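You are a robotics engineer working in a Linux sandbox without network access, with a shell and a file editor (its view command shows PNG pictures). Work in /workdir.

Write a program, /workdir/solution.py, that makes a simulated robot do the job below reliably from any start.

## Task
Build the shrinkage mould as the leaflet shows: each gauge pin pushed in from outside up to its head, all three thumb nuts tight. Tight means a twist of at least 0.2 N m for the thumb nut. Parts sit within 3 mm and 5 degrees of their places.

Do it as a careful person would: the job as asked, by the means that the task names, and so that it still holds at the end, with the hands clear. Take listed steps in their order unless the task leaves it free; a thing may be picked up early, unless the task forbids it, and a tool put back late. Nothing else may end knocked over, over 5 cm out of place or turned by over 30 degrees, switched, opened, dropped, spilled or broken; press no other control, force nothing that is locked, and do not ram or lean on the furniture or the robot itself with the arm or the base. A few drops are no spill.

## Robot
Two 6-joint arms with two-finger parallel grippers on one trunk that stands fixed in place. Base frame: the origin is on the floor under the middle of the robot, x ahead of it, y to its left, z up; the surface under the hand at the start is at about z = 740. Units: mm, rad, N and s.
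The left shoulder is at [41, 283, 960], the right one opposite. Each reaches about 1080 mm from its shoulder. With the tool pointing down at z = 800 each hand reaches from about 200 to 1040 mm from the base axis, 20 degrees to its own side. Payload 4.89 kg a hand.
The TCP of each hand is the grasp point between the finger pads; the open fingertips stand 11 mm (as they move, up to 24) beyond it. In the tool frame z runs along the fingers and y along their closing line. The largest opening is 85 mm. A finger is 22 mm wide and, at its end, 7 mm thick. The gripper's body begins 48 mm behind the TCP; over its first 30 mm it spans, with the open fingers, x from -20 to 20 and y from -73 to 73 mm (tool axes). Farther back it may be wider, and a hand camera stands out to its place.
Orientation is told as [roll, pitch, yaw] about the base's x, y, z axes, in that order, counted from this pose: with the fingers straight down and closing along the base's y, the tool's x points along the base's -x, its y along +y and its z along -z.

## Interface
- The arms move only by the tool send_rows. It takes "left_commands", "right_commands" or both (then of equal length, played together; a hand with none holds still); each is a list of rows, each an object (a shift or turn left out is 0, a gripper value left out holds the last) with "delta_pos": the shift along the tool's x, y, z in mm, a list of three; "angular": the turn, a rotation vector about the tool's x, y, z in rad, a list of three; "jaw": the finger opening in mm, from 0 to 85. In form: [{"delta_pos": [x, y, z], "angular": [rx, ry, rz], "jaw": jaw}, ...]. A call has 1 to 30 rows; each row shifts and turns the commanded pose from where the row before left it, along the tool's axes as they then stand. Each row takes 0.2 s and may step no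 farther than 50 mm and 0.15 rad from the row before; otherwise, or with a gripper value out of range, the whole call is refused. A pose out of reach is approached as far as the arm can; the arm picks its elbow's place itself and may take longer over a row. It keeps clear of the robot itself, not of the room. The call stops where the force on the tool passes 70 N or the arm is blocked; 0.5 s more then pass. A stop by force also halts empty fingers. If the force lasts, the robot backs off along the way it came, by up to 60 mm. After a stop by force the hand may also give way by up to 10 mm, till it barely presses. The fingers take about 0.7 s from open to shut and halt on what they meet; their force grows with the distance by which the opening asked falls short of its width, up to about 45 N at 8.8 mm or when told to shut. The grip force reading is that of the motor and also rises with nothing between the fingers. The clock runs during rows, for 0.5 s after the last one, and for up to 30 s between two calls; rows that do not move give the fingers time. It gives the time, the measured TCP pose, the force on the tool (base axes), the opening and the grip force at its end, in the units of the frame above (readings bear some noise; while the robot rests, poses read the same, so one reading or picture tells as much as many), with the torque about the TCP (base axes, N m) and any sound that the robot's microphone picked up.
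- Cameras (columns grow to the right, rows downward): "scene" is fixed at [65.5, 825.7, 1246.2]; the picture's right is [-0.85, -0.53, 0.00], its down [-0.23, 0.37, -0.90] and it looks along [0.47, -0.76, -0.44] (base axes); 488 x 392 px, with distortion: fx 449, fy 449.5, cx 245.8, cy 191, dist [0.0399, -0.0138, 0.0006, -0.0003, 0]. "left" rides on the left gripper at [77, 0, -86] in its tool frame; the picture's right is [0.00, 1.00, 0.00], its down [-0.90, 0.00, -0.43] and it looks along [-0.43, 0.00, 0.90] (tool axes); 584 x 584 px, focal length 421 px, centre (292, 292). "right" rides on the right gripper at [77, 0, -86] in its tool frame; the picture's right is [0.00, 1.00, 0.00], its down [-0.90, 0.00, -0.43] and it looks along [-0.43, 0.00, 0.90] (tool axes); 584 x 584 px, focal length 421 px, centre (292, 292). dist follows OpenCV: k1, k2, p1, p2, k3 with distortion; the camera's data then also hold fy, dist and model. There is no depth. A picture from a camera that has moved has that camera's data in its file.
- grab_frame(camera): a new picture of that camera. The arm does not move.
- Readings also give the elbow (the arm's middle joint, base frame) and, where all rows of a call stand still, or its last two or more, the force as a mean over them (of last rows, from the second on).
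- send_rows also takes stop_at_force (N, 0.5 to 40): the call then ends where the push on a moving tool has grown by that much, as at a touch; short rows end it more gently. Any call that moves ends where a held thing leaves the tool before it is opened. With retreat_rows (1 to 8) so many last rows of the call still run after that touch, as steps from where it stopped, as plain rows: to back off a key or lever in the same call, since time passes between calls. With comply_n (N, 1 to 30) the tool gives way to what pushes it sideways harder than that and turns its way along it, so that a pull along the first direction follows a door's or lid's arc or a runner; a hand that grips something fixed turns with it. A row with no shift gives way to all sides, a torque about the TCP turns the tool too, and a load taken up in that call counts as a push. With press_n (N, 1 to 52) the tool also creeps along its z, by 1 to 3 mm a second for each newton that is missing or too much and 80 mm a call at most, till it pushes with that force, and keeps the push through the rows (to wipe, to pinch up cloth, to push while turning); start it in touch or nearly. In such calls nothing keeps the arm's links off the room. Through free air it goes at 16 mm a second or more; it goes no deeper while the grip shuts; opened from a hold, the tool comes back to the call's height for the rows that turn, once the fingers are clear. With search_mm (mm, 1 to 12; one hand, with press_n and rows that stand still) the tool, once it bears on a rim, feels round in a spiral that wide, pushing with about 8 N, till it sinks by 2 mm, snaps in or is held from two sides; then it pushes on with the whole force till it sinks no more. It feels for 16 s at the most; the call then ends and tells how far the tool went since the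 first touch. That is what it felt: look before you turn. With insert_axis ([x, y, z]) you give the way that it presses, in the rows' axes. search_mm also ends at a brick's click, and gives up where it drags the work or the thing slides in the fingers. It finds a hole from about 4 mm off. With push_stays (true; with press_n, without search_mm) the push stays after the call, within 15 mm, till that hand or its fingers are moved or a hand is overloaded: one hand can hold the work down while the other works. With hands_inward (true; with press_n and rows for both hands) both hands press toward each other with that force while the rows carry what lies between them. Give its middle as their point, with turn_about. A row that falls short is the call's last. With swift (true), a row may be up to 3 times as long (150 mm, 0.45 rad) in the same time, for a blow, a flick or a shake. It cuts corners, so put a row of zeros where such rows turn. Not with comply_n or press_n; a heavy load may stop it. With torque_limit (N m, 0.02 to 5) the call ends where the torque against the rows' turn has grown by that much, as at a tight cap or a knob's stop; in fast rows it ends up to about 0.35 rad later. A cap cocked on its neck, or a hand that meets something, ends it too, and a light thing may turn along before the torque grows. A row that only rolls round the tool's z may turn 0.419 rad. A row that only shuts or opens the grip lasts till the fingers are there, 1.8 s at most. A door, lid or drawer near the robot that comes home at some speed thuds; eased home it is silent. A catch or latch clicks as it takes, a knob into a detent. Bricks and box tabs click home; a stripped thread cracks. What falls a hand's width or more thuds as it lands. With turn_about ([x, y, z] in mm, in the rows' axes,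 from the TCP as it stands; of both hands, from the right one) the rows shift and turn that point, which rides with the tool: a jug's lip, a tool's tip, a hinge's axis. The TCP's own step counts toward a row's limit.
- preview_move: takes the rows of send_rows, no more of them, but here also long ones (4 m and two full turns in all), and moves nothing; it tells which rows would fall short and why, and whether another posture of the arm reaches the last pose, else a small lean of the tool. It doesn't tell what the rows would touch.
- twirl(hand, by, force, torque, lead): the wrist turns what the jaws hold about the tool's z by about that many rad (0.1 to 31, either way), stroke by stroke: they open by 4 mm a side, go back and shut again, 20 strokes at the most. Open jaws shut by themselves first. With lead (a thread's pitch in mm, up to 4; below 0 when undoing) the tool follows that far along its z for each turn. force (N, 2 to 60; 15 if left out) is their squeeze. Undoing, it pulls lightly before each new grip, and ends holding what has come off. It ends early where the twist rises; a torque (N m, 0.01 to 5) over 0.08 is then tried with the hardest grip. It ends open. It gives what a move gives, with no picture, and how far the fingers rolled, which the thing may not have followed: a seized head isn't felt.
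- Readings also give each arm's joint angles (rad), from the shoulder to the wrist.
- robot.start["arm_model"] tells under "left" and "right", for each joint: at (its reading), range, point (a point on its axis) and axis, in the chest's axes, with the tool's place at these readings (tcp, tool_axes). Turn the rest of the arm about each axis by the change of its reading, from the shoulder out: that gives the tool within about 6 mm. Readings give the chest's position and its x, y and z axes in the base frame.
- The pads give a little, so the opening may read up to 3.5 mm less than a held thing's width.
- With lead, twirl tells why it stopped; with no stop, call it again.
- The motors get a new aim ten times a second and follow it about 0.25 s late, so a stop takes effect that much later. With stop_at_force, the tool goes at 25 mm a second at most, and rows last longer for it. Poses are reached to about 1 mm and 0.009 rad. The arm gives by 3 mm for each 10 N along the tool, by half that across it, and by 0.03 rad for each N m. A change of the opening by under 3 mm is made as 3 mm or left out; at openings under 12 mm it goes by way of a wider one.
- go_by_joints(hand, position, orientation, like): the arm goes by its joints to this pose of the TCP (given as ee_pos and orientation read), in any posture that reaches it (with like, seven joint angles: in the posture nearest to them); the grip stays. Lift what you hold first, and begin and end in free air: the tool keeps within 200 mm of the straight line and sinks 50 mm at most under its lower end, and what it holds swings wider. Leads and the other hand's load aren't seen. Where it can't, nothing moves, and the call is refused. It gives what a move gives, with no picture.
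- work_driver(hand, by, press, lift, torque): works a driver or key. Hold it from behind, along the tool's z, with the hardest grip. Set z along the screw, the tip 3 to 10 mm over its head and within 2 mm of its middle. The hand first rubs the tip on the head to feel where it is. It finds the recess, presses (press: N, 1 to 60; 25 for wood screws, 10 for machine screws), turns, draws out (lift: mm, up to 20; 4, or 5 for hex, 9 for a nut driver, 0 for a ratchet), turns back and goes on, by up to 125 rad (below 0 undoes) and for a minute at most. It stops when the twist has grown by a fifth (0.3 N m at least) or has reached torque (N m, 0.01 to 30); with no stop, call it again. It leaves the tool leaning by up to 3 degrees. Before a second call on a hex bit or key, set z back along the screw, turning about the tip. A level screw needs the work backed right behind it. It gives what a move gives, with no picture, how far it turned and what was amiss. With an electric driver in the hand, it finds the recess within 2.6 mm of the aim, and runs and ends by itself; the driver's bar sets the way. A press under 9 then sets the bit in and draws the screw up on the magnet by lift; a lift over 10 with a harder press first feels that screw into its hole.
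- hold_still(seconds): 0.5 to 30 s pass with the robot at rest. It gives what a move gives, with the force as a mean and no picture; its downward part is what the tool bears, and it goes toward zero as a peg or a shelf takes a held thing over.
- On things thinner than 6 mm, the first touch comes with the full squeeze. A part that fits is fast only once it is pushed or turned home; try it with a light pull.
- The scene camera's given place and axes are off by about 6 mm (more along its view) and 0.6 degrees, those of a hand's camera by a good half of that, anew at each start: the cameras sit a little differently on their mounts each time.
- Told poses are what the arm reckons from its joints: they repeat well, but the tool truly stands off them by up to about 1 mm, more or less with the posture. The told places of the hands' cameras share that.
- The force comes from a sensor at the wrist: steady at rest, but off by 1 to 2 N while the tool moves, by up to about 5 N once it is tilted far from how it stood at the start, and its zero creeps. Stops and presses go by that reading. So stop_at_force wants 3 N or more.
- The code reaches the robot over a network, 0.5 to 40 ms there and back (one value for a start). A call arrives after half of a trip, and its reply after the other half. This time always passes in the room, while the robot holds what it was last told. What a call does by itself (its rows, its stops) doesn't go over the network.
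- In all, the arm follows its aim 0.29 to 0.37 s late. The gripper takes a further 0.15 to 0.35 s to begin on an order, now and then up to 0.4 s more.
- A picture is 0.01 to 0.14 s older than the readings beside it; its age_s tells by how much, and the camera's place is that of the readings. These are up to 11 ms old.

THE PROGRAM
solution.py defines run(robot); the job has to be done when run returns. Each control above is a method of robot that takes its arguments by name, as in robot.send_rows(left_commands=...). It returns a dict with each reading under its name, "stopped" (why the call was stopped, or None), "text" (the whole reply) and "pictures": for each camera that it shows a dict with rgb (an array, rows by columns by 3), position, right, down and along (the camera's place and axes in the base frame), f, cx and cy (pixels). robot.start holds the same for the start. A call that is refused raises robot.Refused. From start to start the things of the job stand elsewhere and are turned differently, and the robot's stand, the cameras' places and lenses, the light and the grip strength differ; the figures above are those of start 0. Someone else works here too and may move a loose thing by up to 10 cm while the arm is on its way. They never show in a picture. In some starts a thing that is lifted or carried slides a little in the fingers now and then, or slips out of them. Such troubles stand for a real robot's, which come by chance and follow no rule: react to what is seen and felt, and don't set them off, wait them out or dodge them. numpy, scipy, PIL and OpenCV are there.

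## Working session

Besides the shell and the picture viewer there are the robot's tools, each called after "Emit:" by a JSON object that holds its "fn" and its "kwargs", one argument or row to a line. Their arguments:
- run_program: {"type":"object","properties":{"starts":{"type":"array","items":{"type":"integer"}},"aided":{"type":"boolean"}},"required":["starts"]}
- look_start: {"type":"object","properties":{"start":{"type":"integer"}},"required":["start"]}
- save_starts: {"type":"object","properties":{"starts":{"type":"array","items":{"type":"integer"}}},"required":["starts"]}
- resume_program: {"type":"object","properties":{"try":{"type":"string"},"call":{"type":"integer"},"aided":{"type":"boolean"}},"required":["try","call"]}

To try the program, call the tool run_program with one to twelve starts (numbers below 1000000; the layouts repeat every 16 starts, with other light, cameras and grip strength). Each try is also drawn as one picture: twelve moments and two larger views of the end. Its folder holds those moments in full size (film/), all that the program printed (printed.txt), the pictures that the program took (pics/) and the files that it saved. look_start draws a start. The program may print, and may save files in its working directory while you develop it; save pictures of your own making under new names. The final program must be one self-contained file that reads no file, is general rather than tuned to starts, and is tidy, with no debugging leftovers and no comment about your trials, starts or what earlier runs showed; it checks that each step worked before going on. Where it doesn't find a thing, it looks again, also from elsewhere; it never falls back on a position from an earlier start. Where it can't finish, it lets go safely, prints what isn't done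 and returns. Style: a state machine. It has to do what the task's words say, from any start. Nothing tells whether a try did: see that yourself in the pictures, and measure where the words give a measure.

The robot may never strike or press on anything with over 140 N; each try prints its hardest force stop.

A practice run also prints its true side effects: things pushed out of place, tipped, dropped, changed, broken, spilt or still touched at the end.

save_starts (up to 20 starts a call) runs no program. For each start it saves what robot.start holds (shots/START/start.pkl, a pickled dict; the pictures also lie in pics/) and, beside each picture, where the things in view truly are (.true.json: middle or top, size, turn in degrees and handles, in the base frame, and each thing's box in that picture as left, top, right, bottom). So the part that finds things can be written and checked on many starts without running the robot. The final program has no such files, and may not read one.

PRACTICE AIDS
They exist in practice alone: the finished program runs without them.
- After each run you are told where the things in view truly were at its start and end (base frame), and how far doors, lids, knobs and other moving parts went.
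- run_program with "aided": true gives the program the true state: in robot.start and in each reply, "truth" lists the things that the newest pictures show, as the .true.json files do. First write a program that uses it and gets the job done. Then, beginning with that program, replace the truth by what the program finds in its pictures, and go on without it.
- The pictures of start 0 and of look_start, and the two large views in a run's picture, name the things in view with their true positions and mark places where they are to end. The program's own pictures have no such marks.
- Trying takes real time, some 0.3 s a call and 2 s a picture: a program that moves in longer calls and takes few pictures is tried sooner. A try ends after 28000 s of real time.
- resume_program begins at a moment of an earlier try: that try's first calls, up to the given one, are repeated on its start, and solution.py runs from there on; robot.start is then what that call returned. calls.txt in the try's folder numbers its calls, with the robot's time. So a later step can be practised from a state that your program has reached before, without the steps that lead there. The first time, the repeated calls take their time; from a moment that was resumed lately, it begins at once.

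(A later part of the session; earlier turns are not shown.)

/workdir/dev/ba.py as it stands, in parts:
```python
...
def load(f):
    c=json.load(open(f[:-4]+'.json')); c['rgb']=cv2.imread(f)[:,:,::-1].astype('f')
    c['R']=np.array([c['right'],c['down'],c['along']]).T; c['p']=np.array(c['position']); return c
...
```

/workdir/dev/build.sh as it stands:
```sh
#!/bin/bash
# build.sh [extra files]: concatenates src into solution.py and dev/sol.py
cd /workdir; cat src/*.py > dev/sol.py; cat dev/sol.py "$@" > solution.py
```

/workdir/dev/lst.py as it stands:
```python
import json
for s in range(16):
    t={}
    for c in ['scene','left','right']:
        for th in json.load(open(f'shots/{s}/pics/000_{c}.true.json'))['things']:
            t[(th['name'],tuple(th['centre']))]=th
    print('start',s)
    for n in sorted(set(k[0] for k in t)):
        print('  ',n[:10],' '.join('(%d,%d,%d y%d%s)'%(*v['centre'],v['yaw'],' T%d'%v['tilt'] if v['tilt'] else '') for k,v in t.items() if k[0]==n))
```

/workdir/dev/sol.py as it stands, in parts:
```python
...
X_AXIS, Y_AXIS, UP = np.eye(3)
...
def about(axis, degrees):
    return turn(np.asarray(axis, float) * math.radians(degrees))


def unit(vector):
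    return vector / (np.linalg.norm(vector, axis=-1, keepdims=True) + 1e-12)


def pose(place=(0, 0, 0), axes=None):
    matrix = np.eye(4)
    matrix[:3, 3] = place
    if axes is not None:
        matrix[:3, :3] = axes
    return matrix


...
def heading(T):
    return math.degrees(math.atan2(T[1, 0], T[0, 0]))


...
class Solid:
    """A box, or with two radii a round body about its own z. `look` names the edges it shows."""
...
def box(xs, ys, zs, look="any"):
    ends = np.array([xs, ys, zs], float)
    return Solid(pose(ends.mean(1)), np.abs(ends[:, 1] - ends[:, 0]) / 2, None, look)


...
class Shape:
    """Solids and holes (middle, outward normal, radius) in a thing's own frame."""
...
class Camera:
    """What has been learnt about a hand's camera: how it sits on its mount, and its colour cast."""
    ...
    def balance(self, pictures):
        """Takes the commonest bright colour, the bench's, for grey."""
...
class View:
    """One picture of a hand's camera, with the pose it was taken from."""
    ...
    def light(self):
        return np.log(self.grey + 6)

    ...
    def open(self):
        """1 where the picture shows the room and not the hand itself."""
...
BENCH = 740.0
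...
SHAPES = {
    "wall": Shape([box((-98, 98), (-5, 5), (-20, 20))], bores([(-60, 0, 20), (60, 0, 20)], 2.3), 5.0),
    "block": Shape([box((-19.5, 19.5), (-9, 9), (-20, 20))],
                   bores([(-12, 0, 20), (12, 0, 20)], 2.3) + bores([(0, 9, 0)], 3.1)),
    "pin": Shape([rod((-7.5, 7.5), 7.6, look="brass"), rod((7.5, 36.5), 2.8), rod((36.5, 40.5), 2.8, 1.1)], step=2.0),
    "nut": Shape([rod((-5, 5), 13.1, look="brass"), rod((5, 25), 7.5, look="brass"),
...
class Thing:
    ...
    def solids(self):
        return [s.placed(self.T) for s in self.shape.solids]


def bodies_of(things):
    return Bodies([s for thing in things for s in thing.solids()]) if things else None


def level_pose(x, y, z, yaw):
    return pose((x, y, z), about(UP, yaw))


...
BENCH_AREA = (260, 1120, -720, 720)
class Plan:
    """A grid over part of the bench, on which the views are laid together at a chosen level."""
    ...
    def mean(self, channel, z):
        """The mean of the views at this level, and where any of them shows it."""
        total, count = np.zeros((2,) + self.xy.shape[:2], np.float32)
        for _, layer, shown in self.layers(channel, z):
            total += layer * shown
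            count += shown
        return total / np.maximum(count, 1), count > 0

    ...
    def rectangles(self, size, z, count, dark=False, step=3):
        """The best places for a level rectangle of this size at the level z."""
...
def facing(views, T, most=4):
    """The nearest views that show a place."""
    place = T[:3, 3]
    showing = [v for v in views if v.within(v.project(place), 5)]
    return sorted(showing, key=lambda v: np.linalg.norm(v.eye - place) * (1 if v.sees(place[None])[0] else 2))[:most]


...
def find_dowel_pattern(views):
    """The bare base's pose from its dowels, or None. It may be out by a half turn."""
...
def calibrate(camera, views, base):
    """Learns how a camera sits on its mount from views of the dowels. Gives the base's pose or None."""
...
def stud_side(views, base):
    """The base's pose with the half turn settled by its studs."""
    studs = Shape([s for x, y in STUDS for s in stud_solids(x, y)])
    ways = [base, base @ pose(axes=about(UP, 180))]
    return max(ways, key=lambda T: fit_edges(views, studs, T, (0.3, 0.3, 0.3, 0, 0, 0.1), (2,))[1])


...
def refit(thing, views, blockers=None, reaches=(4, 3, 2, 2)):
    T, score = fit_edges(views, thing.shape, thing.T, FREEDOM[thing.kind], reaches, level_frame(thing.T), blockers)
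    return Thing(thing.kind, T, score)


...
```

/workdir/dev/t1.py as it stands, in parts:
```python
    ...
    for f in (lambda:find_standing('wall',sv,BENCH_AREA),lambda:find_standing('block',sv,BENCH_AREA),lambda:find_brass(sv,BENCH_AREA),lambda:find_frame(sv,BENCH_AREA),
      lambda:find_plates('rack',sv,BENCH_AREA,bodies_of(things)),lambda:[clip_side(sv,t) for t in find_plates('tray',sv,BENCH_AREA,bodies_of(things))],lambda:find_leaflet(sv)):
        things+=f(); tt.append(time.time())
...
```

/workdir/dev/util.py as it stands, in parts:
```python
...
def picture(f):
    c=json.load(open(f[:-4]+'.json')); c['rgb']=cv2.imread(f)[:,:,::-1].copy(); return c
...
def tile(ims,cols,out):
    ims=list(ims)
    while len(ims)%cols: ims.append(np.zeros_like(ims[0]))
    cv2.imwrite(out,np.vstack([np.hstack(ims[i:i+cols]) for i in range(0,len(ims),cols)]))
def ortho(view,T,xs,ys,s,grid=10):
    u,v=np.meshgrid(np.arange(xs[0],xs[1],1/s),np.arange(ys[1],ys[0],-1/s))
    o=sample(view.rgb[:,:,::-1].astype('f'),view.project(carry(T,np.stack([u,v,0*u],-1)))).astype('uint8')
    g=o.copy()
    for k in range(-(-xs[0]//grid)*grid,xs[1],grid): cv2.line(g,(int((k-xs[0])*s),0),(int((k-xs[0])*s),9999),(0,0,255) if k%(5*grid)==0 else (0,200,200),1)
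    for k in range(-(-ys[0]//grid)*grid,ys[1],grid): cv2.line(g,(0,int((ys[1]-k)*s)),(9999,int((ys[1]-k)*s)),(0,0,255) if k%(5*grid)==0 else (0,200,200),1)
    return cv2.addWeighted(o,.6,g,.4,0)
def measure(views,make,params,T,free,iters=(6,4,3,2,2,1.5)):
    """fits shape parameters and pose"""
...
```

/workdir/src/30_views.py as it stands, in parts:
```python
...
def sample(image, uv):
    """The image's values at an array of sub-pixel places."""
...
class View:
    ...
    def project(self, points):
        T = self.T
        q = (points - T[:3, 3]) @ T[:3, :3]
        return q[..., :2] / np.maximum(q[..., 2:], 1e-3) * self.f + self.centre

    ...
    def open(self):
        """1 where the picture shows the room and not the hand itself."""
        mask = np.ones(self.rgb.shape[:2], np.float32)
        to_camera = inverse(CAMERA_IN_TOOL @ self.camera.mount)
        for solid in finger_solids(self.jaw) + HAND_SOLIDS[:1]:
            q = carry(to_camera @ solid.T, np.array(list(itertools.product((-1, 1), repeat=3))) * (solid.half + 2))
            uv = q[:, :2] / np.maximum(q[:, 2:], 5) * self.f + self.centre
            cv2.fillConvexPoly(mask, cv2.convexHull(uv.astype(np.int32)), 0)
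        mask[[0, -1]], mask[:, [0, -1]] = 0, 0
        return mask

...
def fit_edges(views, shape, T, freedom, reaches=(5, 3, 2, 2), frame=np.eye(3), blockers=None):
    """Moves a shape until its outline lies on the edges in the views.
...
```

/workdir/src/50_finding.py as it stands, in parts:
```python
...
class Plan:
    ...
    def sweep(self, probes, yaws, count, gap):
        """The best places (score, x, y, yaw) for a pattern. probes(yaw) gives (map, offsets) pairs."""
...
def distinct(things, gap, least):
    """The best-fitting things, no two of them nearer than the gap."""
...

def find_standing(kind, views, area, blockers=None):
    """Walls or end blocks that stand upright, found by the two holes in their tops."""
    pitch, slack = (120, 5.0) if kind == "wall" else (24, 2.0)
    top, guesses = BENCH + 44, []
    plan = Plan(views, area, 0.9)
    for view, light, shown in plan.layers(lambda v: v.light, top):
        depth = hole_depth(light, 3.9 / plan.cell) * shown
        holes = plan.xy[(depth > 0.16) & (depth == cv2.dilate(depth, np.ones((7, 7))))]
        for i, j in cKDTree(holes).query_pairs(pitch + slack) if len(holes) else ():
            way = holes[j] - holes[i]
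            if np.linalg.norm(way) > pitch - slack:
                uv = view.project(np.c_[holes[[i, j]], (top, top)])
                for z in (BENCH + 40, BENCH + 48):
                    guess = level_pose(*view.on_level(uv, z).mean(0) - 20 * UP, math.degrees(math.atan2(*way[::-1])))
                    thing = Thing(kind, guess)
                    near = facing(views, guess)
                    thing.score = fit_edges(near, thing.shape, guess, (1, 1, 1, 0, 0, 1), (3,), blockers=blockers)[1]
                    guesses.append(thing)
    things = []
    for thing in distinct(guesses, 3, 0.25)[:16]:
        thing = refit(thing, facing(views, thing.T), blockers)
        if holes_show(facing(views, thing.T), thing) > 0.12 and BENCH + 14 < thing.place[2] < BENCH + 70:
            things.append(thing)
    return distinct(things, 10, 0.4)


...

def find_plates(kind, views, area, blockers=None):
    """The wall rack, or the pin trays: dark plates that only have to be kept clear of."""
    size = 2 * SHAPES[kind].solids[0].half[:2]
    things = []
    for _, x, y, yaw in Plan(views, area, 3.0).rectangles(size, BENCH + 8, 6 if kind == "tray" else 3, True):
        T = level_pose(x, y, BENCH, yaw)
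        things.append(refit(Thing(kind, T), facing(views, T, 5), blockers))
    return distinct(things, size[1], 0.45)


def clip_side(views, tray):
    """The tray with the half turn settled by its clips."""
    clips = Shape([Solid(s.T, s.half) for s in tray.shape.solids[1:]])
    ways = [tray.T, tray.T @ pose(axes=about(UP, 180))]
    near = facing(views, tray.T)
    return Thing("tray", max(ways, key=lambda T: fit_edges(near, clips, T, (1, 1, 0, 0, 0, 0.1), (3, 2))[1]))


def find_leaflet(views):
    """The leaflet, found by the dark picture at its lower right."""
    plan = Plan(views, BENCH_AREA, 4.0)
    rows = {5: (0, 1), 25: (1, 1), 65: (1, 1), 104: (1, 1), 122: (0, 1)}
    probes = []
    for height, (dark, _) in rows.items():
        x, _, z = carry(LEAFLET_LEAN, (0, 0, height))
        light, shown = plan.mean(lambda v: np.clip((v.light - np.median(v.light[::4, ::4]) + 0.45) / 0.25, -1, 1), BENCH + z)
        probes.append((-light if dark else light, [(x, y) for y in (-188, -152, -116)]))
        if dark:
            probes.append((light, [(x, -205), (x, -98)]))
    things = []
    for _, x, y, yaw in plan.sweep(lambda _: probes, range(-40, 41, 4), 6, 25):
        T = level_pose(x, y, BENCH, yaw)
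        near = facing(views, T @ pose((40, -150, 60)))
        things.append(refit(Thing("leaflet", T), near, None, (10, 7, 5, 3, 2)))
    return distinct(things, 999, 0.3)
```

View /workdir/view/s0.png

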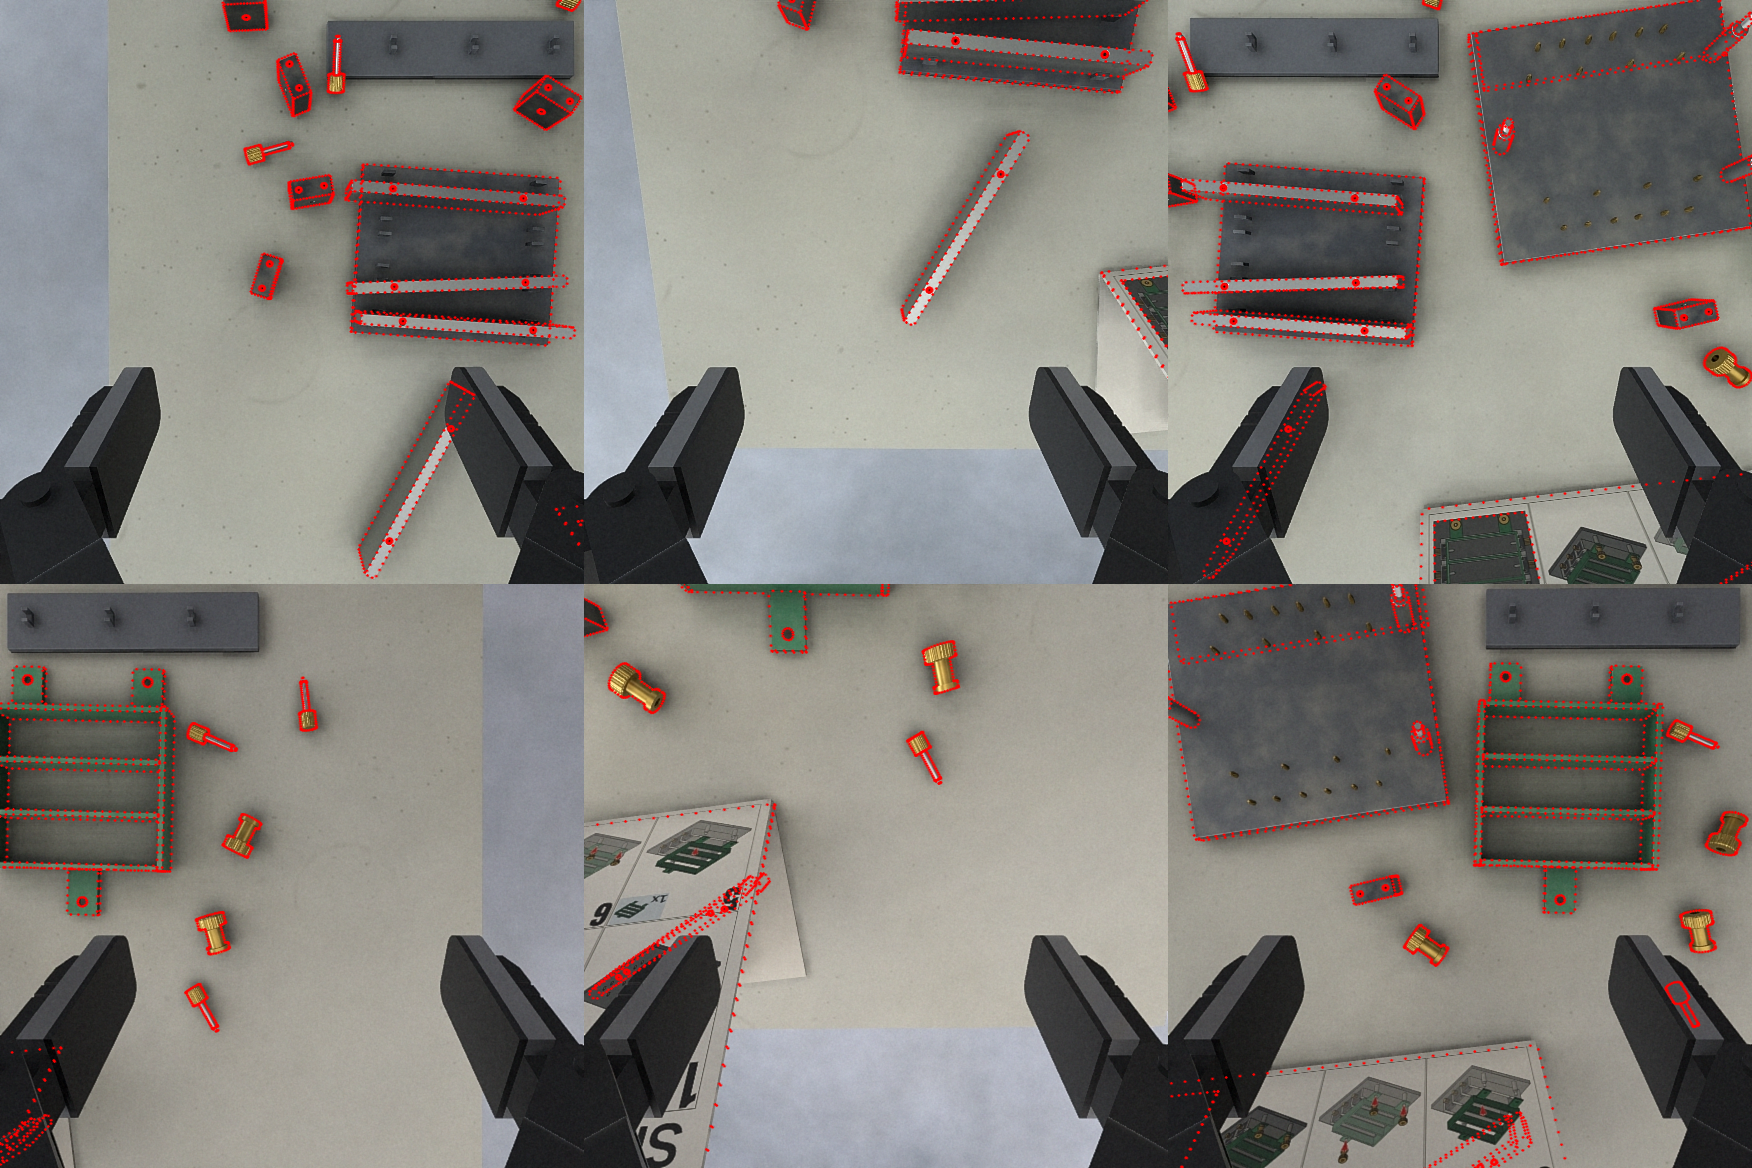

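```bash
cd /workdir; python3 - <<'E'
import pickle,json
s=pickle.load(open('shots/0/start.pkl','rb'))
print(s.keys())
print(json.dumps(s['arm_model'],indent=None))
print({k:v for k,v in s.items() if k not in('arm_model','pictures','text')})
E
python3 dev/lst.py | head -150; ls runs
```

```text
dict_keys(['stopped', 'text', 'clock', 'left_ee_pos', 'left_orientation', 'left_ft_force', 'left_moment', 'left_width', 'left_grasp_force', 'left_joint angles', 'left_elbow', 'right_ee_pos', 'right_orientation', 'right_ft_force', 'right_moment', 'right_width', 'right_grasp_force', 'right_joint angles', 'right_elbow', 'chest position', 'chest axes', 'pictures', 'arm_model'])
{"left": {"at": [0.13788, 0.08814, 0.0, 1.74446, 1.83364, 1.57045, 0.13753], "range": [[-2.96706, 2.96706], [-1.65806, 1.95477], [0.0, 0.0], [0.03491, 2.86234], [-1.15192, 4.76475], [-2.96706, 2.96706], [-3.05433, 3.05433]], "point": [[60.0, 420.0, 0.0], [41.0, 283.3, 0.0], [41.0, 283.3, 0.0], [96.1, 407.9, 423.4], [471.2, 355.9, 321.8], [453.7, 230.1, 321.8], [552.9, 216.3, 221.9]], "axis": [[0.0, 0.0, -1.0], [0.1374, 0.9905, 0.0], [0.0, 0.0, 0.0], [0.1374, 0.9905, 0.0], [-0.1374, -0.9905, 0.0], [0.9905, -0.1374, 0.001], [-0.0009, 0.0005, 1.0]], "slides": [false, false, false, false, false, false, false], "tcp": [553.0, 216.3, 79.9], "tool_axes": [[-1.0, 0.0002, -0.0009], [0.0002, 1.0, -0.0005], [0.0009, -0.0005, -1.0]]}, "right": {"at": [-0.0178, 0.27559, 0.0, 1.54636, 1.82422, 1.57184, -0.01815], "range": [[-2.96706, 2.96706], [-1.65806, 1.95477], [0.0, 0.0], [0.03491, 2.86234], [-1.15192, 4.76475], [-2.96706, 2.96706], [-3.05433, 3.05433]], "point": [[60.0, -420.0, 0.0], [62.5, -282.0, 0.0], [62.5, -282.0, 0.0], [175.7, -415.1, 409.0], [555.4, -421.8, 311.5], [557.7, -294.9, 311.5], [657.9, -296.8, 211.8]],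 "axis": [[0.0, 0.0, 1.0], [0.0178, 0.9998, 0.0], [0.0, 0.0, 0.0], [0.0178, 0.9998, 0.0], [-0.0178, -0.9998, 0.0], [-0.9998, 0.0178, -0.0022], [0.0022, -0.0011, -1.0]], "slides": [false, false, false, false, false, false, false], "tcp": [658.2, -296.9, 69.7], "tool_axes": [[-1.0, -0.0004, -0.0022], [-0.0003, 1.0, -0.0011], [0.0022, -0.0011, -1.0]]}}
{'stopped': None, 'clock': 0.0, 'left_ee_pos': [553.0, 216.3, 1039.9], 'left_orientation': [0.0, -0.002, 0.0], 'left_ft_force': [0.0, 0.0, 0.0], 'left_moment': [0.0, 0.0, 0.0], 'left_width': 85.3, 'left_grasp_force': 0.0, 'left_joint angles': [0.138, 0.089, 0.0, 1.745, 1.834, 1.571, 0.138], 'left_elbow': [96.1, 408.0, 1383.1], 'right_ee_pos': [658.2, -296.9, 1029.6], 'right_orientation': [-0.002, -0.002, 0.0], 'right_ft_force': [0.0, 0.0, 0.0], 'right_moment': [0.0, 0.0, 0.0], 'right_width': 85.3, 'right_grasp_force': 0.1, 'right_joint angles': [-0.017, 0.276, 0.0, 1.546, 1.824, 1.573, -0.017], 'right_elbow': [176.2, -415.1, 1368.9], 'chest position': [-0.0, -0.1, 960.0], 'chest axes': [[1.0, -0.0002, 0.0], [0.0002, 1.0, 0.0], [0.0, 0.0, 1.0]]}
start 0
   end block (482,-211,760 y148) (688,69,760 y-166) (388,-506,760 y-177) (569,-443,760 y10) (651,-486,760 y72) (465,-459,760 y112)
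   gauge pin (805,371,748 y-152) (539,380,748 y-115) (504,472,748 y7) (366,-195,748 y69) (444,-416,761 y0 T38)
   mould base (507,-3,778 y-172)
   mould wall (576,-309,768 y-94) (847,-343,760 y-29) (660,-308,768 y-88) (698,-301,768 y-94)
start 1
   end block (869,-286,760 y26) (571,34,760 y132) (564,-546,760 y-95) (604,-317,760 y29) (713,-482,760 y-105) (696,-434,760 y96)
   gauge pin (591,436,748 y-22) (461,243,748 y-99 T150) (519,143,748 y134) (603,-398,748 y-157) (533,-82,748 y68)
   mould base (745,-34,778 y92)
   mould wall (674,-290,768 y-90) (720,-290,768 y-90) (766,-290,768 y-90) (812,-290,768 y-90)
start 2
   end block (727,-255,760 y-37) (347,-102,760 y-146) (727,-382,760 y-177) (433,-496,760 y8) (647,-543,760 y-125) (576,-540,760 y-82)
   gauge pin (345,-14,748 y-111) (332,220,756 y1) (450,316,748 y-91) (409,-570,748 y22) (460,-231,748 y103)
   mould base (525,-50,778 y-90)
   mould wall (519,-342,768 y-92) (597,-293,768 y-77) (720,-80,760 y-85) (657,-348,768 y-92)
start 3
   end block (437,167,760 y-39) (668,-347,760 y-52) (774,-133,760 y-7) (361,-249,760 y5) (461,101,760 y157) (497,-307,760 y61)
   gauge pin (393,365,756 y-79) (565,609,748 y-52) (473,503,748 y-90) (610,-365,748 y60) (545,-428,748 y-79)
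   mould base (649,111,778 y93)
   mould wall (573,-178,768 y-90) (619,-178,768 y-90) (665,-178,768 y-90) (711,-178,768 y-90)
start 4
   end block (667,-372,760 y150) (946,15,760 y131) (671,-266,760 y-134) (560,15,760 y-89) (545,-402,760 y-81) (819,-426,760 y-68)
   gauge pin (761,547,748 y92) (548,124,748 y173) (654,283,748 y140) (556,-135,756 y27) (692,-436,748 y-94)
   mould base (718,42,778 y179)
   mould wall (832,-111,760 y-177) (770,-240,768 y-90) (816,-240,768 y-90) (935,-263,765 y19 T3)
start 5
   end block (714,44,760 y-5) (731,-207,760 y-81) (445,-435,760 y-54) (504,-571,760 y55) (647,-490,760 y120) (519,-480,760 y-161)
   gauge pin (616,433,748 y95) (481,400,748 y85) (423,459,748 y-141) (413,-176,748 y-46) (323,-65,748 y56)
   mould base (492,17,778 y-88)
   mould wall (480,-246,768 y-96) (742,-344,760 y-94) (572,-256,768 y-96) (678,-151,760 y-85)
start 6
   end block (510,-328,760 y-3) (749,-7,760 y-160) (578,-430,760 y82) (500,-451,760 y98) (731,-456,760 y109) (451,-501,760 y112)
   gauge pin (419,140,748 y-109) (551,453,748 y67) (377,122,748 y-93) (641,-147,748 y-158) (499,-398,748 y-64)
   mould base (575,0,778 y-90)
   mould wall (545,-269,760 y88) (774,-289,760 y101) (666,-290,768 y-90) (712,-290,768 y-90)
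start 7
   end block (739,-80,760 y88) (806,-14,760 y-128) (458,-507,760 y-96) (526,-522,760 y-83) (561,-236,760 y179) (536,-422,760 y113)
   gauge pin (465,333,756 y5) (708,436,748 y-26) (790,64,748 y-86) (535,-342,748 y52) (670,-514,748 y119)
   mould base (580,-9,778 y-1)
   mould wall (595,-319,760 y92) (692,-373,768 y91) (716,-290,768 y-90) (881,-346,760 y42)
start 8
   end block (497,-182,760 y126) (394,1,760 y-148) (501,-271,760 y-162) (518,-330,760 y81) (524,-443,760 y93) (509,-388,760 y148)
   gauge pin (415,556,748 y-69) (463,367,748 y-102 T180) (396,94,748 y-45) (444,-94,750 y74 T6) (583,-100,748 y68)
   mould base (563,64,778 y-89)
   mould wall (574,-240,768 y-90) (620,-240,768 y-90) (666,-240,768 y-90) (776,-107,760 y-102)
start 9
   end block (559,-452,760 y172) (509,-133,760 y-37) (517,-563,760 y-18) (524,-53,760 y158) (593,-510,760 y-101) (733,-481,760 y149)
   gauge pin (479,121,748 y4) (438,301,750 y142 T6) (438,160,748 y-7 T90) (506,56,748 y57) (676,-130,748 y39)
   mould base (719,46,778 y95)
   mould wall (609,-305,768 y-91) (654,-306,768 y-91) (748,-248,768 y89) (813,-318,760 y102)
start 10
   end block (556,-250,760 y33) (793,-147,760 y17) (451,-80,760 y115) (556,-512,760 y-62) (711,-579,760 y-129) (489,-552,760 y96)
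   gauge pin (427,132,748 y88) (664,336,748 y-112) (525,410,748 y17) (488,-303,756 y150) (554,-420,748 y170)
   mould base (638,-79,778 y-3)
   mould wall (641,-354,768 y87) (670,-390,768 y-90) (725,-361,768 y-98) (877,-434,760 y-74)
start 11
   end block (536,-180,760 y-66) (534,-116,760 y-142) (556,-379,760 y135) (457,-465,760 y170) (640,-423,760 y135) (691,-412,760 y-160)
   gauge pin (435,164,748 y93) (450,255,756 y61) (424,467,748 y51) (559,-253,748 y-11) (433,-53,748 y81)
   mould base (592,67,778 y87)
   mould wall (624,-240,768 y-90) (670,-240,768 y-90) (716,-240,768 y-90) (820,-77,760 y-94)
start 12
   end block (549,-31,760 y-101) (626,-565,760 y101) (842,-493,760 y44) (631,-391,760 y-68) (548,-577,760 y-70) (551,-527,760 y-128)
   gauge pin (761,470,748 y82) (743,374,748 y-102) (533,127,756 y81) (562,-150,748 y-92) (613,-330,748 y115 T120)
   mould base (725,-50,778 y-90)
   mould wall (683,-461,745 y-89 T90) (721,-195,760 y-178) (938,-334,760 y85) (862,-340,768 y-90)
start 13
   end block (757,-248,760 y-73) (547,-527,760 y-55) (723,-525,760 y-99) (612,-460,760 y-64) (599,-594,760 y-42) (741,-588,760 y-61)
   gauge pin (592,49,748 y-8) (629,408,748 y18) (521,40,748 y177) (471,-183,748 y-54) (546,-364,756 y-116)
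   mould base (675,-100,778 y-90)
   mould wall (674,-390,768 y-90) (903,-420,760 y-60) (766,-390,768 y-90) (812,-390,768 y-90)
start 14
   end block (647,-333,760 y155) (656,-63,760 y-42) (1008,-181,760 y131) (661,-446,760 y-87) (629,-244,760 y-9) (788,-380,760 y-45)
   gauge pin (526,389,748 y89) (588,450,756 y41) (524,455,750 y17 T20) (598,9,748 y-83) (644,-398,748 y-161)
   mould base (790,113,778 y94)
   mould wall (722,-229,768 y-94) (768,-232,768 y-94) (813,-235,768 y-94) (852,-358,767 y87 T4)
start 15
   end block (807,-147,760 y81) (457,-31,760 y137) (579,-204,760 y-94) (835,-365,760 y-1) (537,-564,760 y-119) (473,-578,760 y-43)
   gauge pin (644,435,748 y-93) (510,215,748 y101) (436,174,750 y-172 T6) (449,-217,748 y-120) (756,-500,748 y67)
   mould base (643,-51,778 y-90)
   mould wall (567,-335,760 y-95) (657,-388,768 y-95) (737,-330,768 y-94) (767,-302,768 y-94)
002_start1
003_start0
004_start0
005_start0
005_start1
005_start2
005_start3
005_start4
005_start5
005_start6
005_start7
```

```bash
cd /workdir; cat > dev/prep.py <<'E'
from t1 import *
import pickle
def load(s):
    cams={h:Camera() for h in('right','left')}; V={}
    for h in cams:
        P=[picture(f) for f in sorted(glob.glob(f'runs/005_start{s}/pics/*_{h}.png'))[1:]]
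        cams[h].balance([p['rgb'] for p in P[:6]]); V[h]=[View(p,cams[h],85) for p in P]
    sv=V['right'][:6]+V['left'][:6]
    base=find_dowel_pattern(sv)
    for h in cams: b=calibrate(cams[h],V[h],base)
    return sv,V,Thing('base',stud_side(V['left'][6:],b))
E
cat > dev/t2.py <<'E'
from prep import *
ims=[]
for s in (0,1,2):
    sv,V,base=load(s)
    for sc,x,y,yaw in Plan(sv,BENCH_AREA,3.0).rectangles((248,56),BENCH+8,6,True):
        T=level_pose(x,y,BENCH,yaw); t=refit(Thing('tray',T),facing(sv,T,5)); print(s,'%.2f'%sc,x,y,yaw,'%.2f'%t.score,t.place)
    p=Plan(sv,BENCH_AREA,2.0); m,_=p.mean(lambda v:v.light-np.percentile(v.light[::4,::4],70),BENCH+8); ims.append(np.clip(m*120+220,0,255).astype('uint8'))
tile(ims,3,'view/a.png')
E
python3 dev/t2.py
```

```text
0 0.66 692.0 -279.0 90.0 0.27 [ 693.06 -279.62  740.  ]
0 0.65 692.0 -318.0 90.0 0.21 [ 692.81 -317.56  740.  ]
0 0.56 428.0 -288.0 90.0 0.31 [ 426.6  -287.27  740.  ]
0 0.56 416.0 -12.0 99.0 0.34 [416.87 -14.59 740.  ]
0 0.55 569.0 -336.0 96.0 0.25 [ 569.17 -336.72  740.  ]
0 0.55 536.0 198.0 0.0 0.39 [536.4  200.95 740.  ]
1 0.86 728.0 -270.0 90.0 0.44 [ 728.45 -271.4   740.  ]
1 0.74 728.0 -315.0 90.0 0.40 [ 728.28 -314.77  740.  ]
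1 0.67 716.0 195.0 81.0 0.41 [716.4  193.13 740.  ]
1 0.63 767.0 195.0 78.0 0.39 [768.38 194.06 740.  ]
1 0.60 779.0 -270.0 90.0 0.45 [ 779.69 -271.25  740.  ]
1 0.58 779.0 252.0 78.0 0.35 [780.25 251.05 740.  ]
2 0.60 620.0 183.0 81.0 0.32 [620.31 182.77 740.  ]
2 0.59 392.0 -303.0 93.0 0.48 [ 390.56 -307.43  740.  ]
2 0.57 566.0 183.0 81.0 0.34 [567.03 182.06 740.  ]
2 0.56 626.0 -324.0 87.0 0.33 [ 623.92 -322.76  740.  ]
2 0.55 668.0 168.0 81.0 0.42 [670.36 166.83 740.  ]
2 0.55 680.0 243.0 81.0 0.36 [681.34 244.28 740.  ]
```

View /workdir/view/a.png

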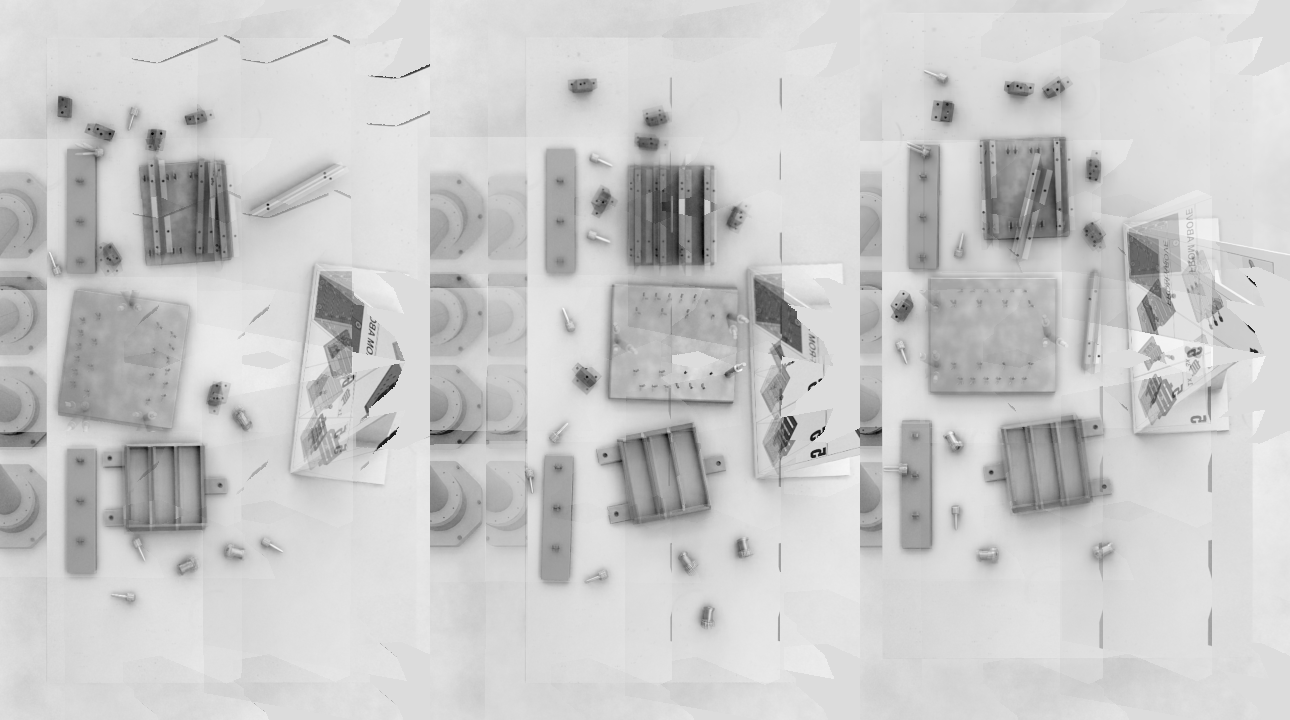

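```bash
cd /workdir; cat > dev/t2.py <<'E'
from prep import *
ims=[]
for s,g in ((0,(425,-297,90)),(0,(424,302,90)),(1,(521,-298,90)),(1,(515,318,92)),(2,(372,248,90))):
    sv,V,base=load(s)
    T=level_pose(g[0],g[1],BENCH,g[2]); near=facing(sv,T,5)
    pr,T,sc=measure(near,lambda p:Shape([box((-p[0],p[0]),(-p[1],p[1]),(0,p[2]))],step=7.),(125,30,8),T,(4,4,0,0,0,2))
    print(s,pr,T[:3,3],heading(T),sc)
    ims.append(ortho(near[0],T@pose((0,0,8)),(-140,140),(-45,45),4))
tile(ims[:4],1,'view/a.png')
sv,V,base=load(1); T=level_pose(743,-290,BENCH,90)
print(measure(facing(sv,T,5),lambda p:Shape([box((-p[0],p[0]),(-p[1],p[1]),(0,p[2]))],step=7.),(100,85,8),T,(4,4,0,0,0,2)))
E
python3 dev/t2.py
```

```text
0 [125.95  29.77  10.99] [ 424.49 -299.2   740.  ] 90.09426905895542 0.6762030317915295
0 [125.25  29.94   6.29] [422.51 300.63 740.  ] 90.02661197205367 0.6898635164208283
1 [125.99  29.28   4.73] [ 519.81 -299.56  740.  ] 90.14576866593694 0.7260018620589247
1 [123.47  27.92   8.44] [513.09 314.58 740.  ] 91.80741814511175 0.8485946073712992
2 [124.64  28.84   5.72] [370.47 250.68 740.  ] 89.90627558760553 0.7970389413234525
(array([100.41,  85.09,   5.25]), array([[   0.  ,   -1.  ,    0.  ,  742.85],
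       [   1.  ,    0.  ,    0.  , -289.88],
       [   0.  ,    0.  ,    1.  ,  740.  ],
       [   0.  ,    0.  ,    0.  ,    1.  ]]), np.float64(0.7103211514516188))
```

View /workdir/view/a.png

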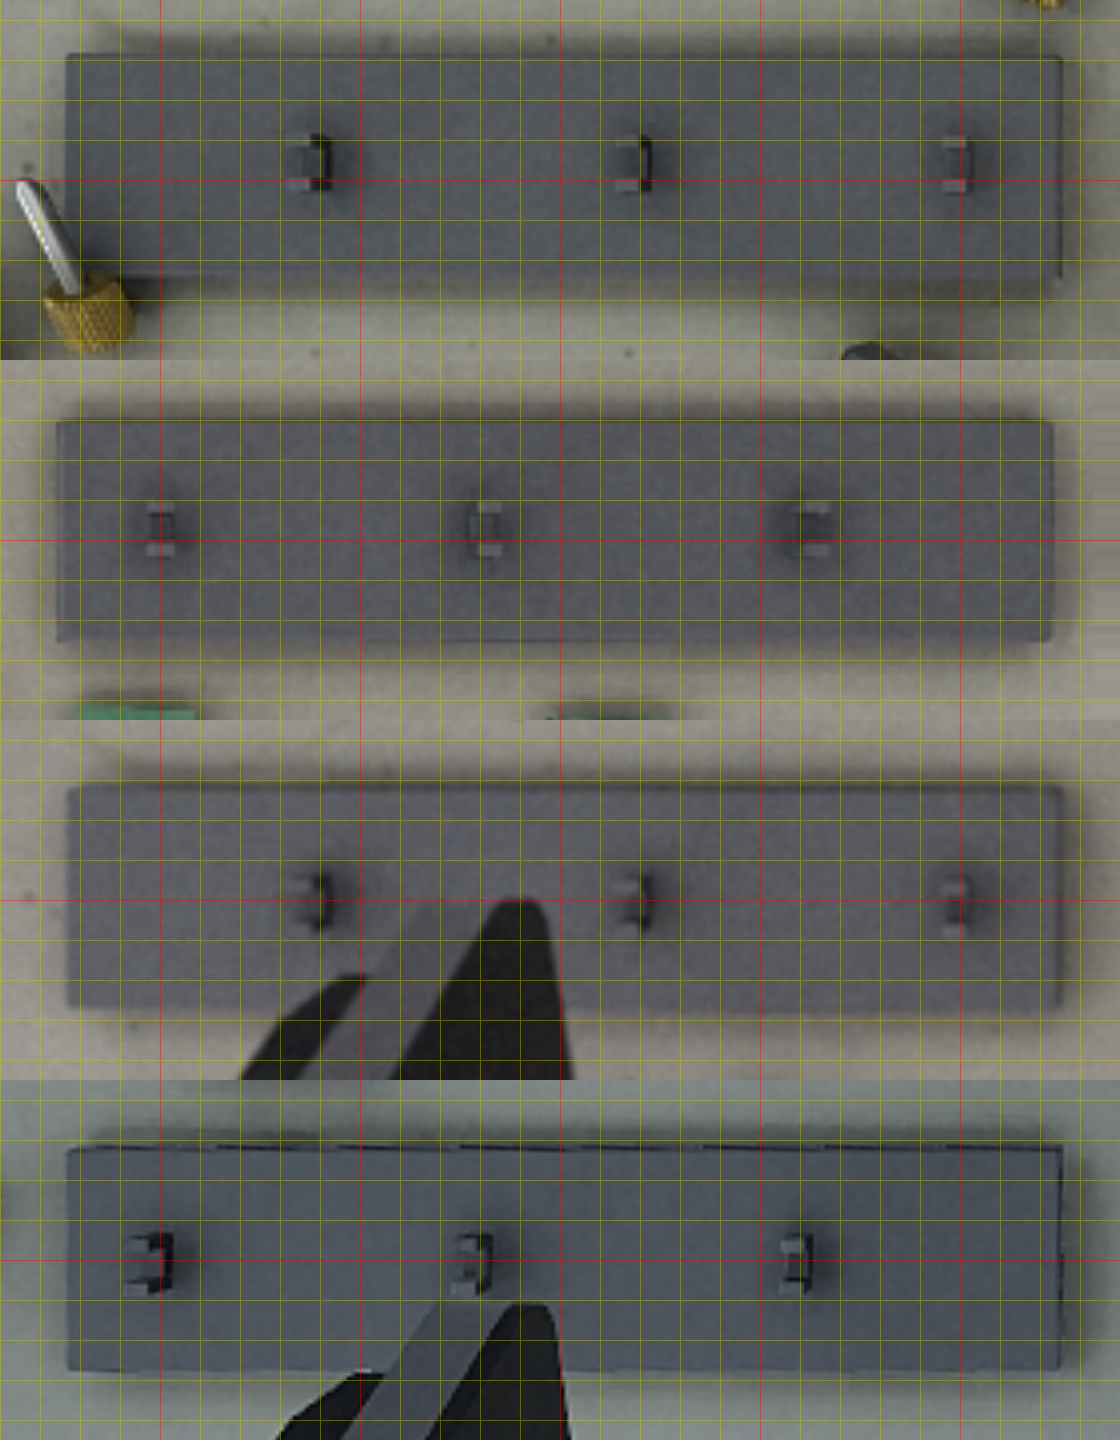

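```bash
cd /workdir; python3 - <<'E'
import re
p='src/50_finding.py'; s=open(p).read()
a=s.index('def find_plates'); b=s.index('def find_leaflet')
s=s[:a]+'''def dimness(view):
    """1 where a view is much darker than the bench, -1 where it is about as bright."""
    return np.clip((np.percentile(view.light[:340:4, ::4], 75) - view.light - 0.35) / 0.12, -1, 1)


def find_plates(kind, views, others):
    """The wall rack, or the pin trays: dark plates that only have to be kept clear of."""
    a, b = SHAPES[kind].solids[0].half[:2]
    plan, shares = Plan(views, BENCH_AREA, 3.0), np.linspace(-1, 1, 7)
    dim = plan.mean(dimness, BENCH + 8)[0]
    rims = [[p for k in shares for s in (-1, 1) for p in ((k * (a - 6), s * (b + e)), (s * (a + e), k * (b - 6)))]
            for e in (-5, 8)]
    things = []
    for score, x, y, yaw in plan.sweep(lambda _: [(dim, rims[0]), (-dim, rims[1])], range(0, 180, 2), 5, 2 * b):
        T = level_pose(x, y, BENCH, yaw)
        if all(np.linalg.norm((other.place - T[:3, 3])[:2]) > 110 for other in others):
            near, blockers = facing(views, T, 5), bodies_of(others)
            T = refit(Thing(kind, T), near, blockers, (7, 5, 3, 2)).T
            clips = Shape([Solid(s.T, s.half) for s in SHAPES[kind].solids[1:]])
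            ways = [T, T @ pose(axes=about(UP, 180))]
            things.append(Thing(kind, max(ways, key=lambda W: fit_edges(near, clips, W, (2, 2, 0, 0, 0, 0.1), (3, 2))[1]), score))
    return distinct(things, 2 * b, 0.45)[:2 if kind == "tray" else 1]


'''+s[b:]
s=s.replace('''            if np.linalg.norm(way) > pitch - slack:
''','''            if np.linalg.norm(way) > pitch - slack and has_flanks(view, np.c_[holes[[i, j]], (top, top)], half):
''').replace('''    top, guesses = BENCH + 44, []
''','''    top, half, guesses = BENCH + 44, SHAPES[kind].solids[0].half[1], []
''').replace('''def find_standing(''','''def has_flanks(view, ends, half):
    """Whether an even strip of this half width, with a plain edge, runs between two points."""
    spine = ends[0] + np.linspace(0.25, 0.75, 7)[:, None] * (ends[1] - ends[0])
    out = np.array([-half - 2.2, -half + 2.2, 0, half - 2.2, half + 2.2])[:, None] * unit(np.cross(UP, ends[1] - ends[0]))
    light = sample(view.light, view.project(spine[:, None] + out))
    steps = np.median(np.abs(np.diff(light, axis=1)), axis=0)
    return steps[[0, 3]].max() > 0.12 and steps[1:3].max() < 0.2


def find_standing(''').replace("return distinct(things, 10, 0.4)","return distinct(things, 10, 0.52)")
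open(p,'w').write(s)
p='src/30_views.py'; s=open(p).read()
s=s.replace("(solid.half + 2))","(solid.half + 3))"); open(p,'w').write(s)
p='dev/t1.py'; s=open(p).read()
s=s.replace("find_plates('rack',sv,BENCH_AREA,bodies_of(things)),lambda:[clip_side(sv,t) for t in find_plates('tray',sv,BENCH_AREA,bodies_of(things))]","find_plates('rack',sv,[t for t in things if t.kind in('base','frame')]),lambda:find_plates('tray',sv,[t for t in things if t.kind in('base','frame','rack')])")
open(p,'w').write(s)
E
dev/build.sh; (python3 dev/t1.py 0 1 2 3 > /tmp/a.txt &  python3 dev/t1.py 4 5 6 7 >/tmp/b.txt; wait); cat /tmp/a.txt /tmp/b.txt | grep -v '^[0-9] '
```

```text
   base 1 1.00(0,0,-39|0)
   wall 4 0.92(1,1,-0|0) 0.80(1,1,0|-0) 0.80(1,1,-1|-0) 0.80(0,1,-0|-0)
   block 6 0.94(0,0,-1|-1) 0.90(1,1,-1|-0) 0.88(0,1,-1|-0) 0.87(1,1,-0|-0) 0.84(1,0,-1|1) 0.82(1,1,-1|-1)
   nut 3 0.86[737,107,754 y54 r-5] 0.84[644,405,753 y154 r-5] 0.82[717,380,754 y15 r-3]
   pin 6 0.75[528,-498,746 y107 r-7] 0.74(-0,-0,0|-3 r-3) 0.74(0,1,0|2 r0) 0.72(-1,0,-1|0 r6) 0.69(0,-0,-1|1 r37) 0.63(0,1,-3|0 r-5)
   frame 1 0.87[589,252,738 y-91 r0]
   rack 1 0.83[630,-295,740 y86 r0]
   tray 2 0.84[421,300,740 y90 r0] 0.72[421,-299,740 y-90 r0]
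   leaflet 1 0.86[867,18,740 y6 r0]
   t [ 2.56  1.84 10.99  8.2   5.79  1.68  1.74  1.21  1.24]
   base 1 1.00(0,-0,-39|0)
   wall 4 0.87(-0,-0,-1|-0) 0.87(0,-0,-2|-0) 0.78(-0,-0,-1|-0) 0.73(0,-0,-1|-0)
   block 6 0.88(1,-0,-1|0) 0.87(0,-0,-0|-0) 0.86(0,-0,0|-0) 0.85(-0,-1,-1|0) 0.84(0,-0,-0|-0) 0.83(-0,-0,-0|0)
   nut 3 0.90[814,523,753 y-85 r-3] 0.86[889,386,753 y-103 r-4] 0.85[782,412,753 y-129 r-3]
   pin 6 0.77(0,-1,2|-0 r8) 0.75(-1,0,2|0 r7) 0.74(-1,0,-0|1 r-0) 0.72(-0,-1,1|-1 r2) 0.64(1,1,0|2 r5) 0.64[583,-250,748 y20 r3]
   frame 1 0.84[729,227,740 y-101 r0]
   rack 1 0.46[723,-290,740 y-90 r0]
   tray 2 0.88[520,-299,740 y-90 r0] 0.82[513,314,740 y92 r0]
   leaflet 1 0.92[904,27,740 y-2 r0]
   t [1.27 1.1  9.9  8.89 6.47 2.12 1.85 1.22 0.79]
   base 1 1.00(-0,-1,-39|-0)
   wall 3 0.88(-0,0,1|-0) 0.86(0,-0,1|-0) 0.83(0,-0,1|0)
   block 6 0.93(-0,-1,0|0) 0.90(-0,0,1|-0) 0.90(0,-0,-1|-0) 0.90(-1,0,1|-0) 0.90(-0,-0,1|0) 0.88(-1,0,1|0)
   nut 3 0.86[528,387,753 y177 r-4] 0.84[454,173,754 y-122 r-6] 0.80[735,385,754 y-24 r-1]
   pin 6 0.86(-1,-0,1|-1 r2) 0.80(-1,-0,-0|-1 r1) 0.73(1,-0,3|1 r6) 0.68(0,-0,-3|2 r-7) 0.66(-1,-1,2|-1 r9) 0.63[392,-414,757 y-151 r-3]
   frame 1 0.85[630,208,739 y82 r0]
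   rack 1 0.58[588,-345,740 y-92 r0]
   tray 2 0.70[371,250,740 y90 r0] 0.66[385,-307,740 y-89 r0]
   leaflet 1 0.79[797,-63,740 y-3 r0]
   MISSED mould wall [720.0, -80.0, 760.0]
   t [1.01 0.79 9.62 9.34 4.52 1.42 1.22 1.3  1.47]
   base 1 1.00(-0,0,-39|0)
   wall 4 0.89(-0,0,0|0) 0.85(0,-0,1|0) 0.84(0,-0,1|0) 0.84(0,0,1|0)
   block 6 0.88(-1,-0,0|0) 0.87(0,0,-1|0) 0.85(0,-0,1|-0) 0.85(-0,0,1|0) 0.82(0,-1,0|-0) 0.79(-0,0,1|0)
   nut 3 0.87[497,652,754 y-69 r-6] 0.84[573,494,753 y-113 r-3] 0.83[706,485,755 y-169 r-9]
   pin 6 0.72(-0,-0,1|-1 r-0) 0.72(-0,1,-1|0 r-3) 0.72(-1,0,0|2 r3) 0.72(-2,1,-5|1 r-12) 0.65(-0,-0,1|1 r3) 0.65[404,46,748 y-11 r-1]
   frame 1 0.84[634,346,739 y-88 r0]
   rack 1 0.49[642,-178,740 y90 r0]
   tray 2 0.84[405,402,740 y94 r0] 0.73[420,-201,740 y-90 r0]
   leaflet 1 0.83[837,61,740 y8 r0]
   t [1.22 0.78 6.   6.4  4.6  1.23 1.51 1.53 1.32]
   base 1 1.00(0,-0,-40|1)
   wall 4 0.89(-0,-0,-0|-0) 0.83(-0,-0,0|-0) 0.83(-0,-0,-0|0) 0.74(-0,-0,0|-0)
   block 5 0.89(0,0,0|-0) 0.87(0,0,-0|1) 0.86(-0,-0,1|-0) 0.86(-0,0,-1|-1) 0.84(-1,0,0|-1)
   nut 3 0.89[704,456,753 y116 r-7] 0.89[896,581,753 y-62 r-6] 0.45[973,495,753 y166 r0]
   pin 6 0.76(-0,-1,-2|0 r-3) 0.72(-1,0,0|2 r0) 0.72(-0,-0,-2|-2 r-1) 0.71(1,0,-1|-1 r-1) 0.64[554,-251,757 y93 r3] 0.62(-0,-1,1|-2 r-1)
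   frame 1 0.85[830,325,739 y-83 r0]
   rack 1 0.60[788,-240,740 y90 r0]
   tray 2 0.87[570,351,740 y90 r0] 0.69[567,-242,740 y-94 r0]
   leaflet 1 0.42[1077,381,740 y-7 r0]
   MISSED end block [946.0, 15.0, 760.0]
   t [ 2.44  1.75 10.45  9.13  7.06  2.12  2.24  1.61  1.21]
   base 1 1.00(0,-1,-39|0)
   wall 4 0.83(-1,-0,0|0) 0.80(0,0,0|-0) 0.75(-1,1,-0|-0) 0.74(-0,0,0|-0)
   block 7 0.87(-0,1,1|0) 0.86(-1,0,0|0) 0.85(-1,-0,0|-0) 0.85(-0,-0,-0|-1) 0.84(-1,-0,1|-0) 0.82(-1,0,-1|-0) 0.53[522,-479,770 y108 r0]
   nut 3 0.83[774,480,753 y-96 r-5] 0.83[524,488,752 y-83 r-4] 0.81[681,431,755 y-17 r-5]
   pin 6 0.76(-1,-1,-2|-2 r1) 0.74(-0,1,1|-2 r4) 0.73(-1,-0,2|-0 r2) 0.72(-1,0,-2|2 r2) 0.70(-1,-1,-2|-2 r1) 0.60[627,-436,749 y152 r33]
   frame 1 0.85[585,249,738 y-91 r0]
   rack 1 0.79[549,-253,740 y84 r0]
   tray 2 0.89[371,300,740 y90 r0] 0.83[371,-300,740 y-90 r0]
   leaflet 1 0.77[780,-29,740 y-2 r0]
   t [1.47 1.09 7.53 9.53 5.05 1.25 1.25 0.88 1.1 ]
   base 1 1.00(-0,-1,-39|0)
   wall 4 0.83(-0,-0,-0|0) 0.83(0,-1,1|0) 0.82(-0,-0,1|0) 0.75(-0,-0,1|0)
   block 5 0.90(-0,-0,1|-0) 0.89(1,-1,0|0) 0.88(-0,-1,-0|0) 0.88(-0,-1,0|-1) 0.83(0,-0,0|0)
   nut 3 0.81[488,439,753 y-71 r-3] 0.76[693,394,755 y-4 r-6] 0.76[687,477,755 y-15 r-6]
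   pin 6 0.81(-1,-0,0|2 r0) 0.76[642,-492,748 y-36 r-8] 0.69(0,-1,2|-4 r1) 0.64(1,1,3|-3 r7) 0.60(1,-1,-1|-1 r-3) 0.56(-1,-1,1|1 r11)
   frame 1 0.79[617,248,739 y-78 r0]
   rack 1 0.59[643,-290,740 y90 r0]
   tray 2 0.85[420,299,740 y90 r0] 0.78[419,-300,740 y-90 r0]
   leaflet 1 0.81[820,54,740 y2 r0]
   MISSED end block [749.0, -7.0, 760.0]
   t [1.02 0.91 7.35 6.64 4.97 1.65 1.45 1.03 1.2 ]
   base 1 1.00(-1,-0,-40|0)
   wall 4 0.88(0,-0,-1|0) 0.88(0,0,-0|-0) 0.85(-0,0,-1|0) 0.82(0,0,-1|-0)
   block 6 0.90(1,-0,-0|-0) 0.88(-0,-0,-1|-0) 0.88(0,-0,-0|0) 0.86(0,-0,-1|0) 0.85(-0,1,-0|-0) 0.60[737,-74,769 y178 r-0]
   nut 3 0.91[539,497,753 y132 r-6] 0.91[673,487,753 y131 r-8] 0.86[580,394,753 y4 r-4]
   pin 6 0.79(-1,0,0|0 r1) 0.78(-1,-0,-0|-1 r1) 0.74(1,-1,1|-0 r2) 0.69(-1,-0,0|1 r2) 0.67(-1,0,-3|-1 r-7) 0.65[413,-390,747 y53 r-4]
   frame 1 0.86[682,251,739 y-86 r0]
   rack 1 0.60[696,-288,740 y-88 r0]
   tray 2 0.83[477,311,740 y99 r0] 0.67[470,-299,740 y-90 r0]
   leaflet 1 0.90[892,-7,740 y1 r0]
   MISSED end block [806.0, -14.0, 760.0]
   t [1.01 0.82 7.51 6.39 4.25 1.53 2.04 1.29 1.04]
```

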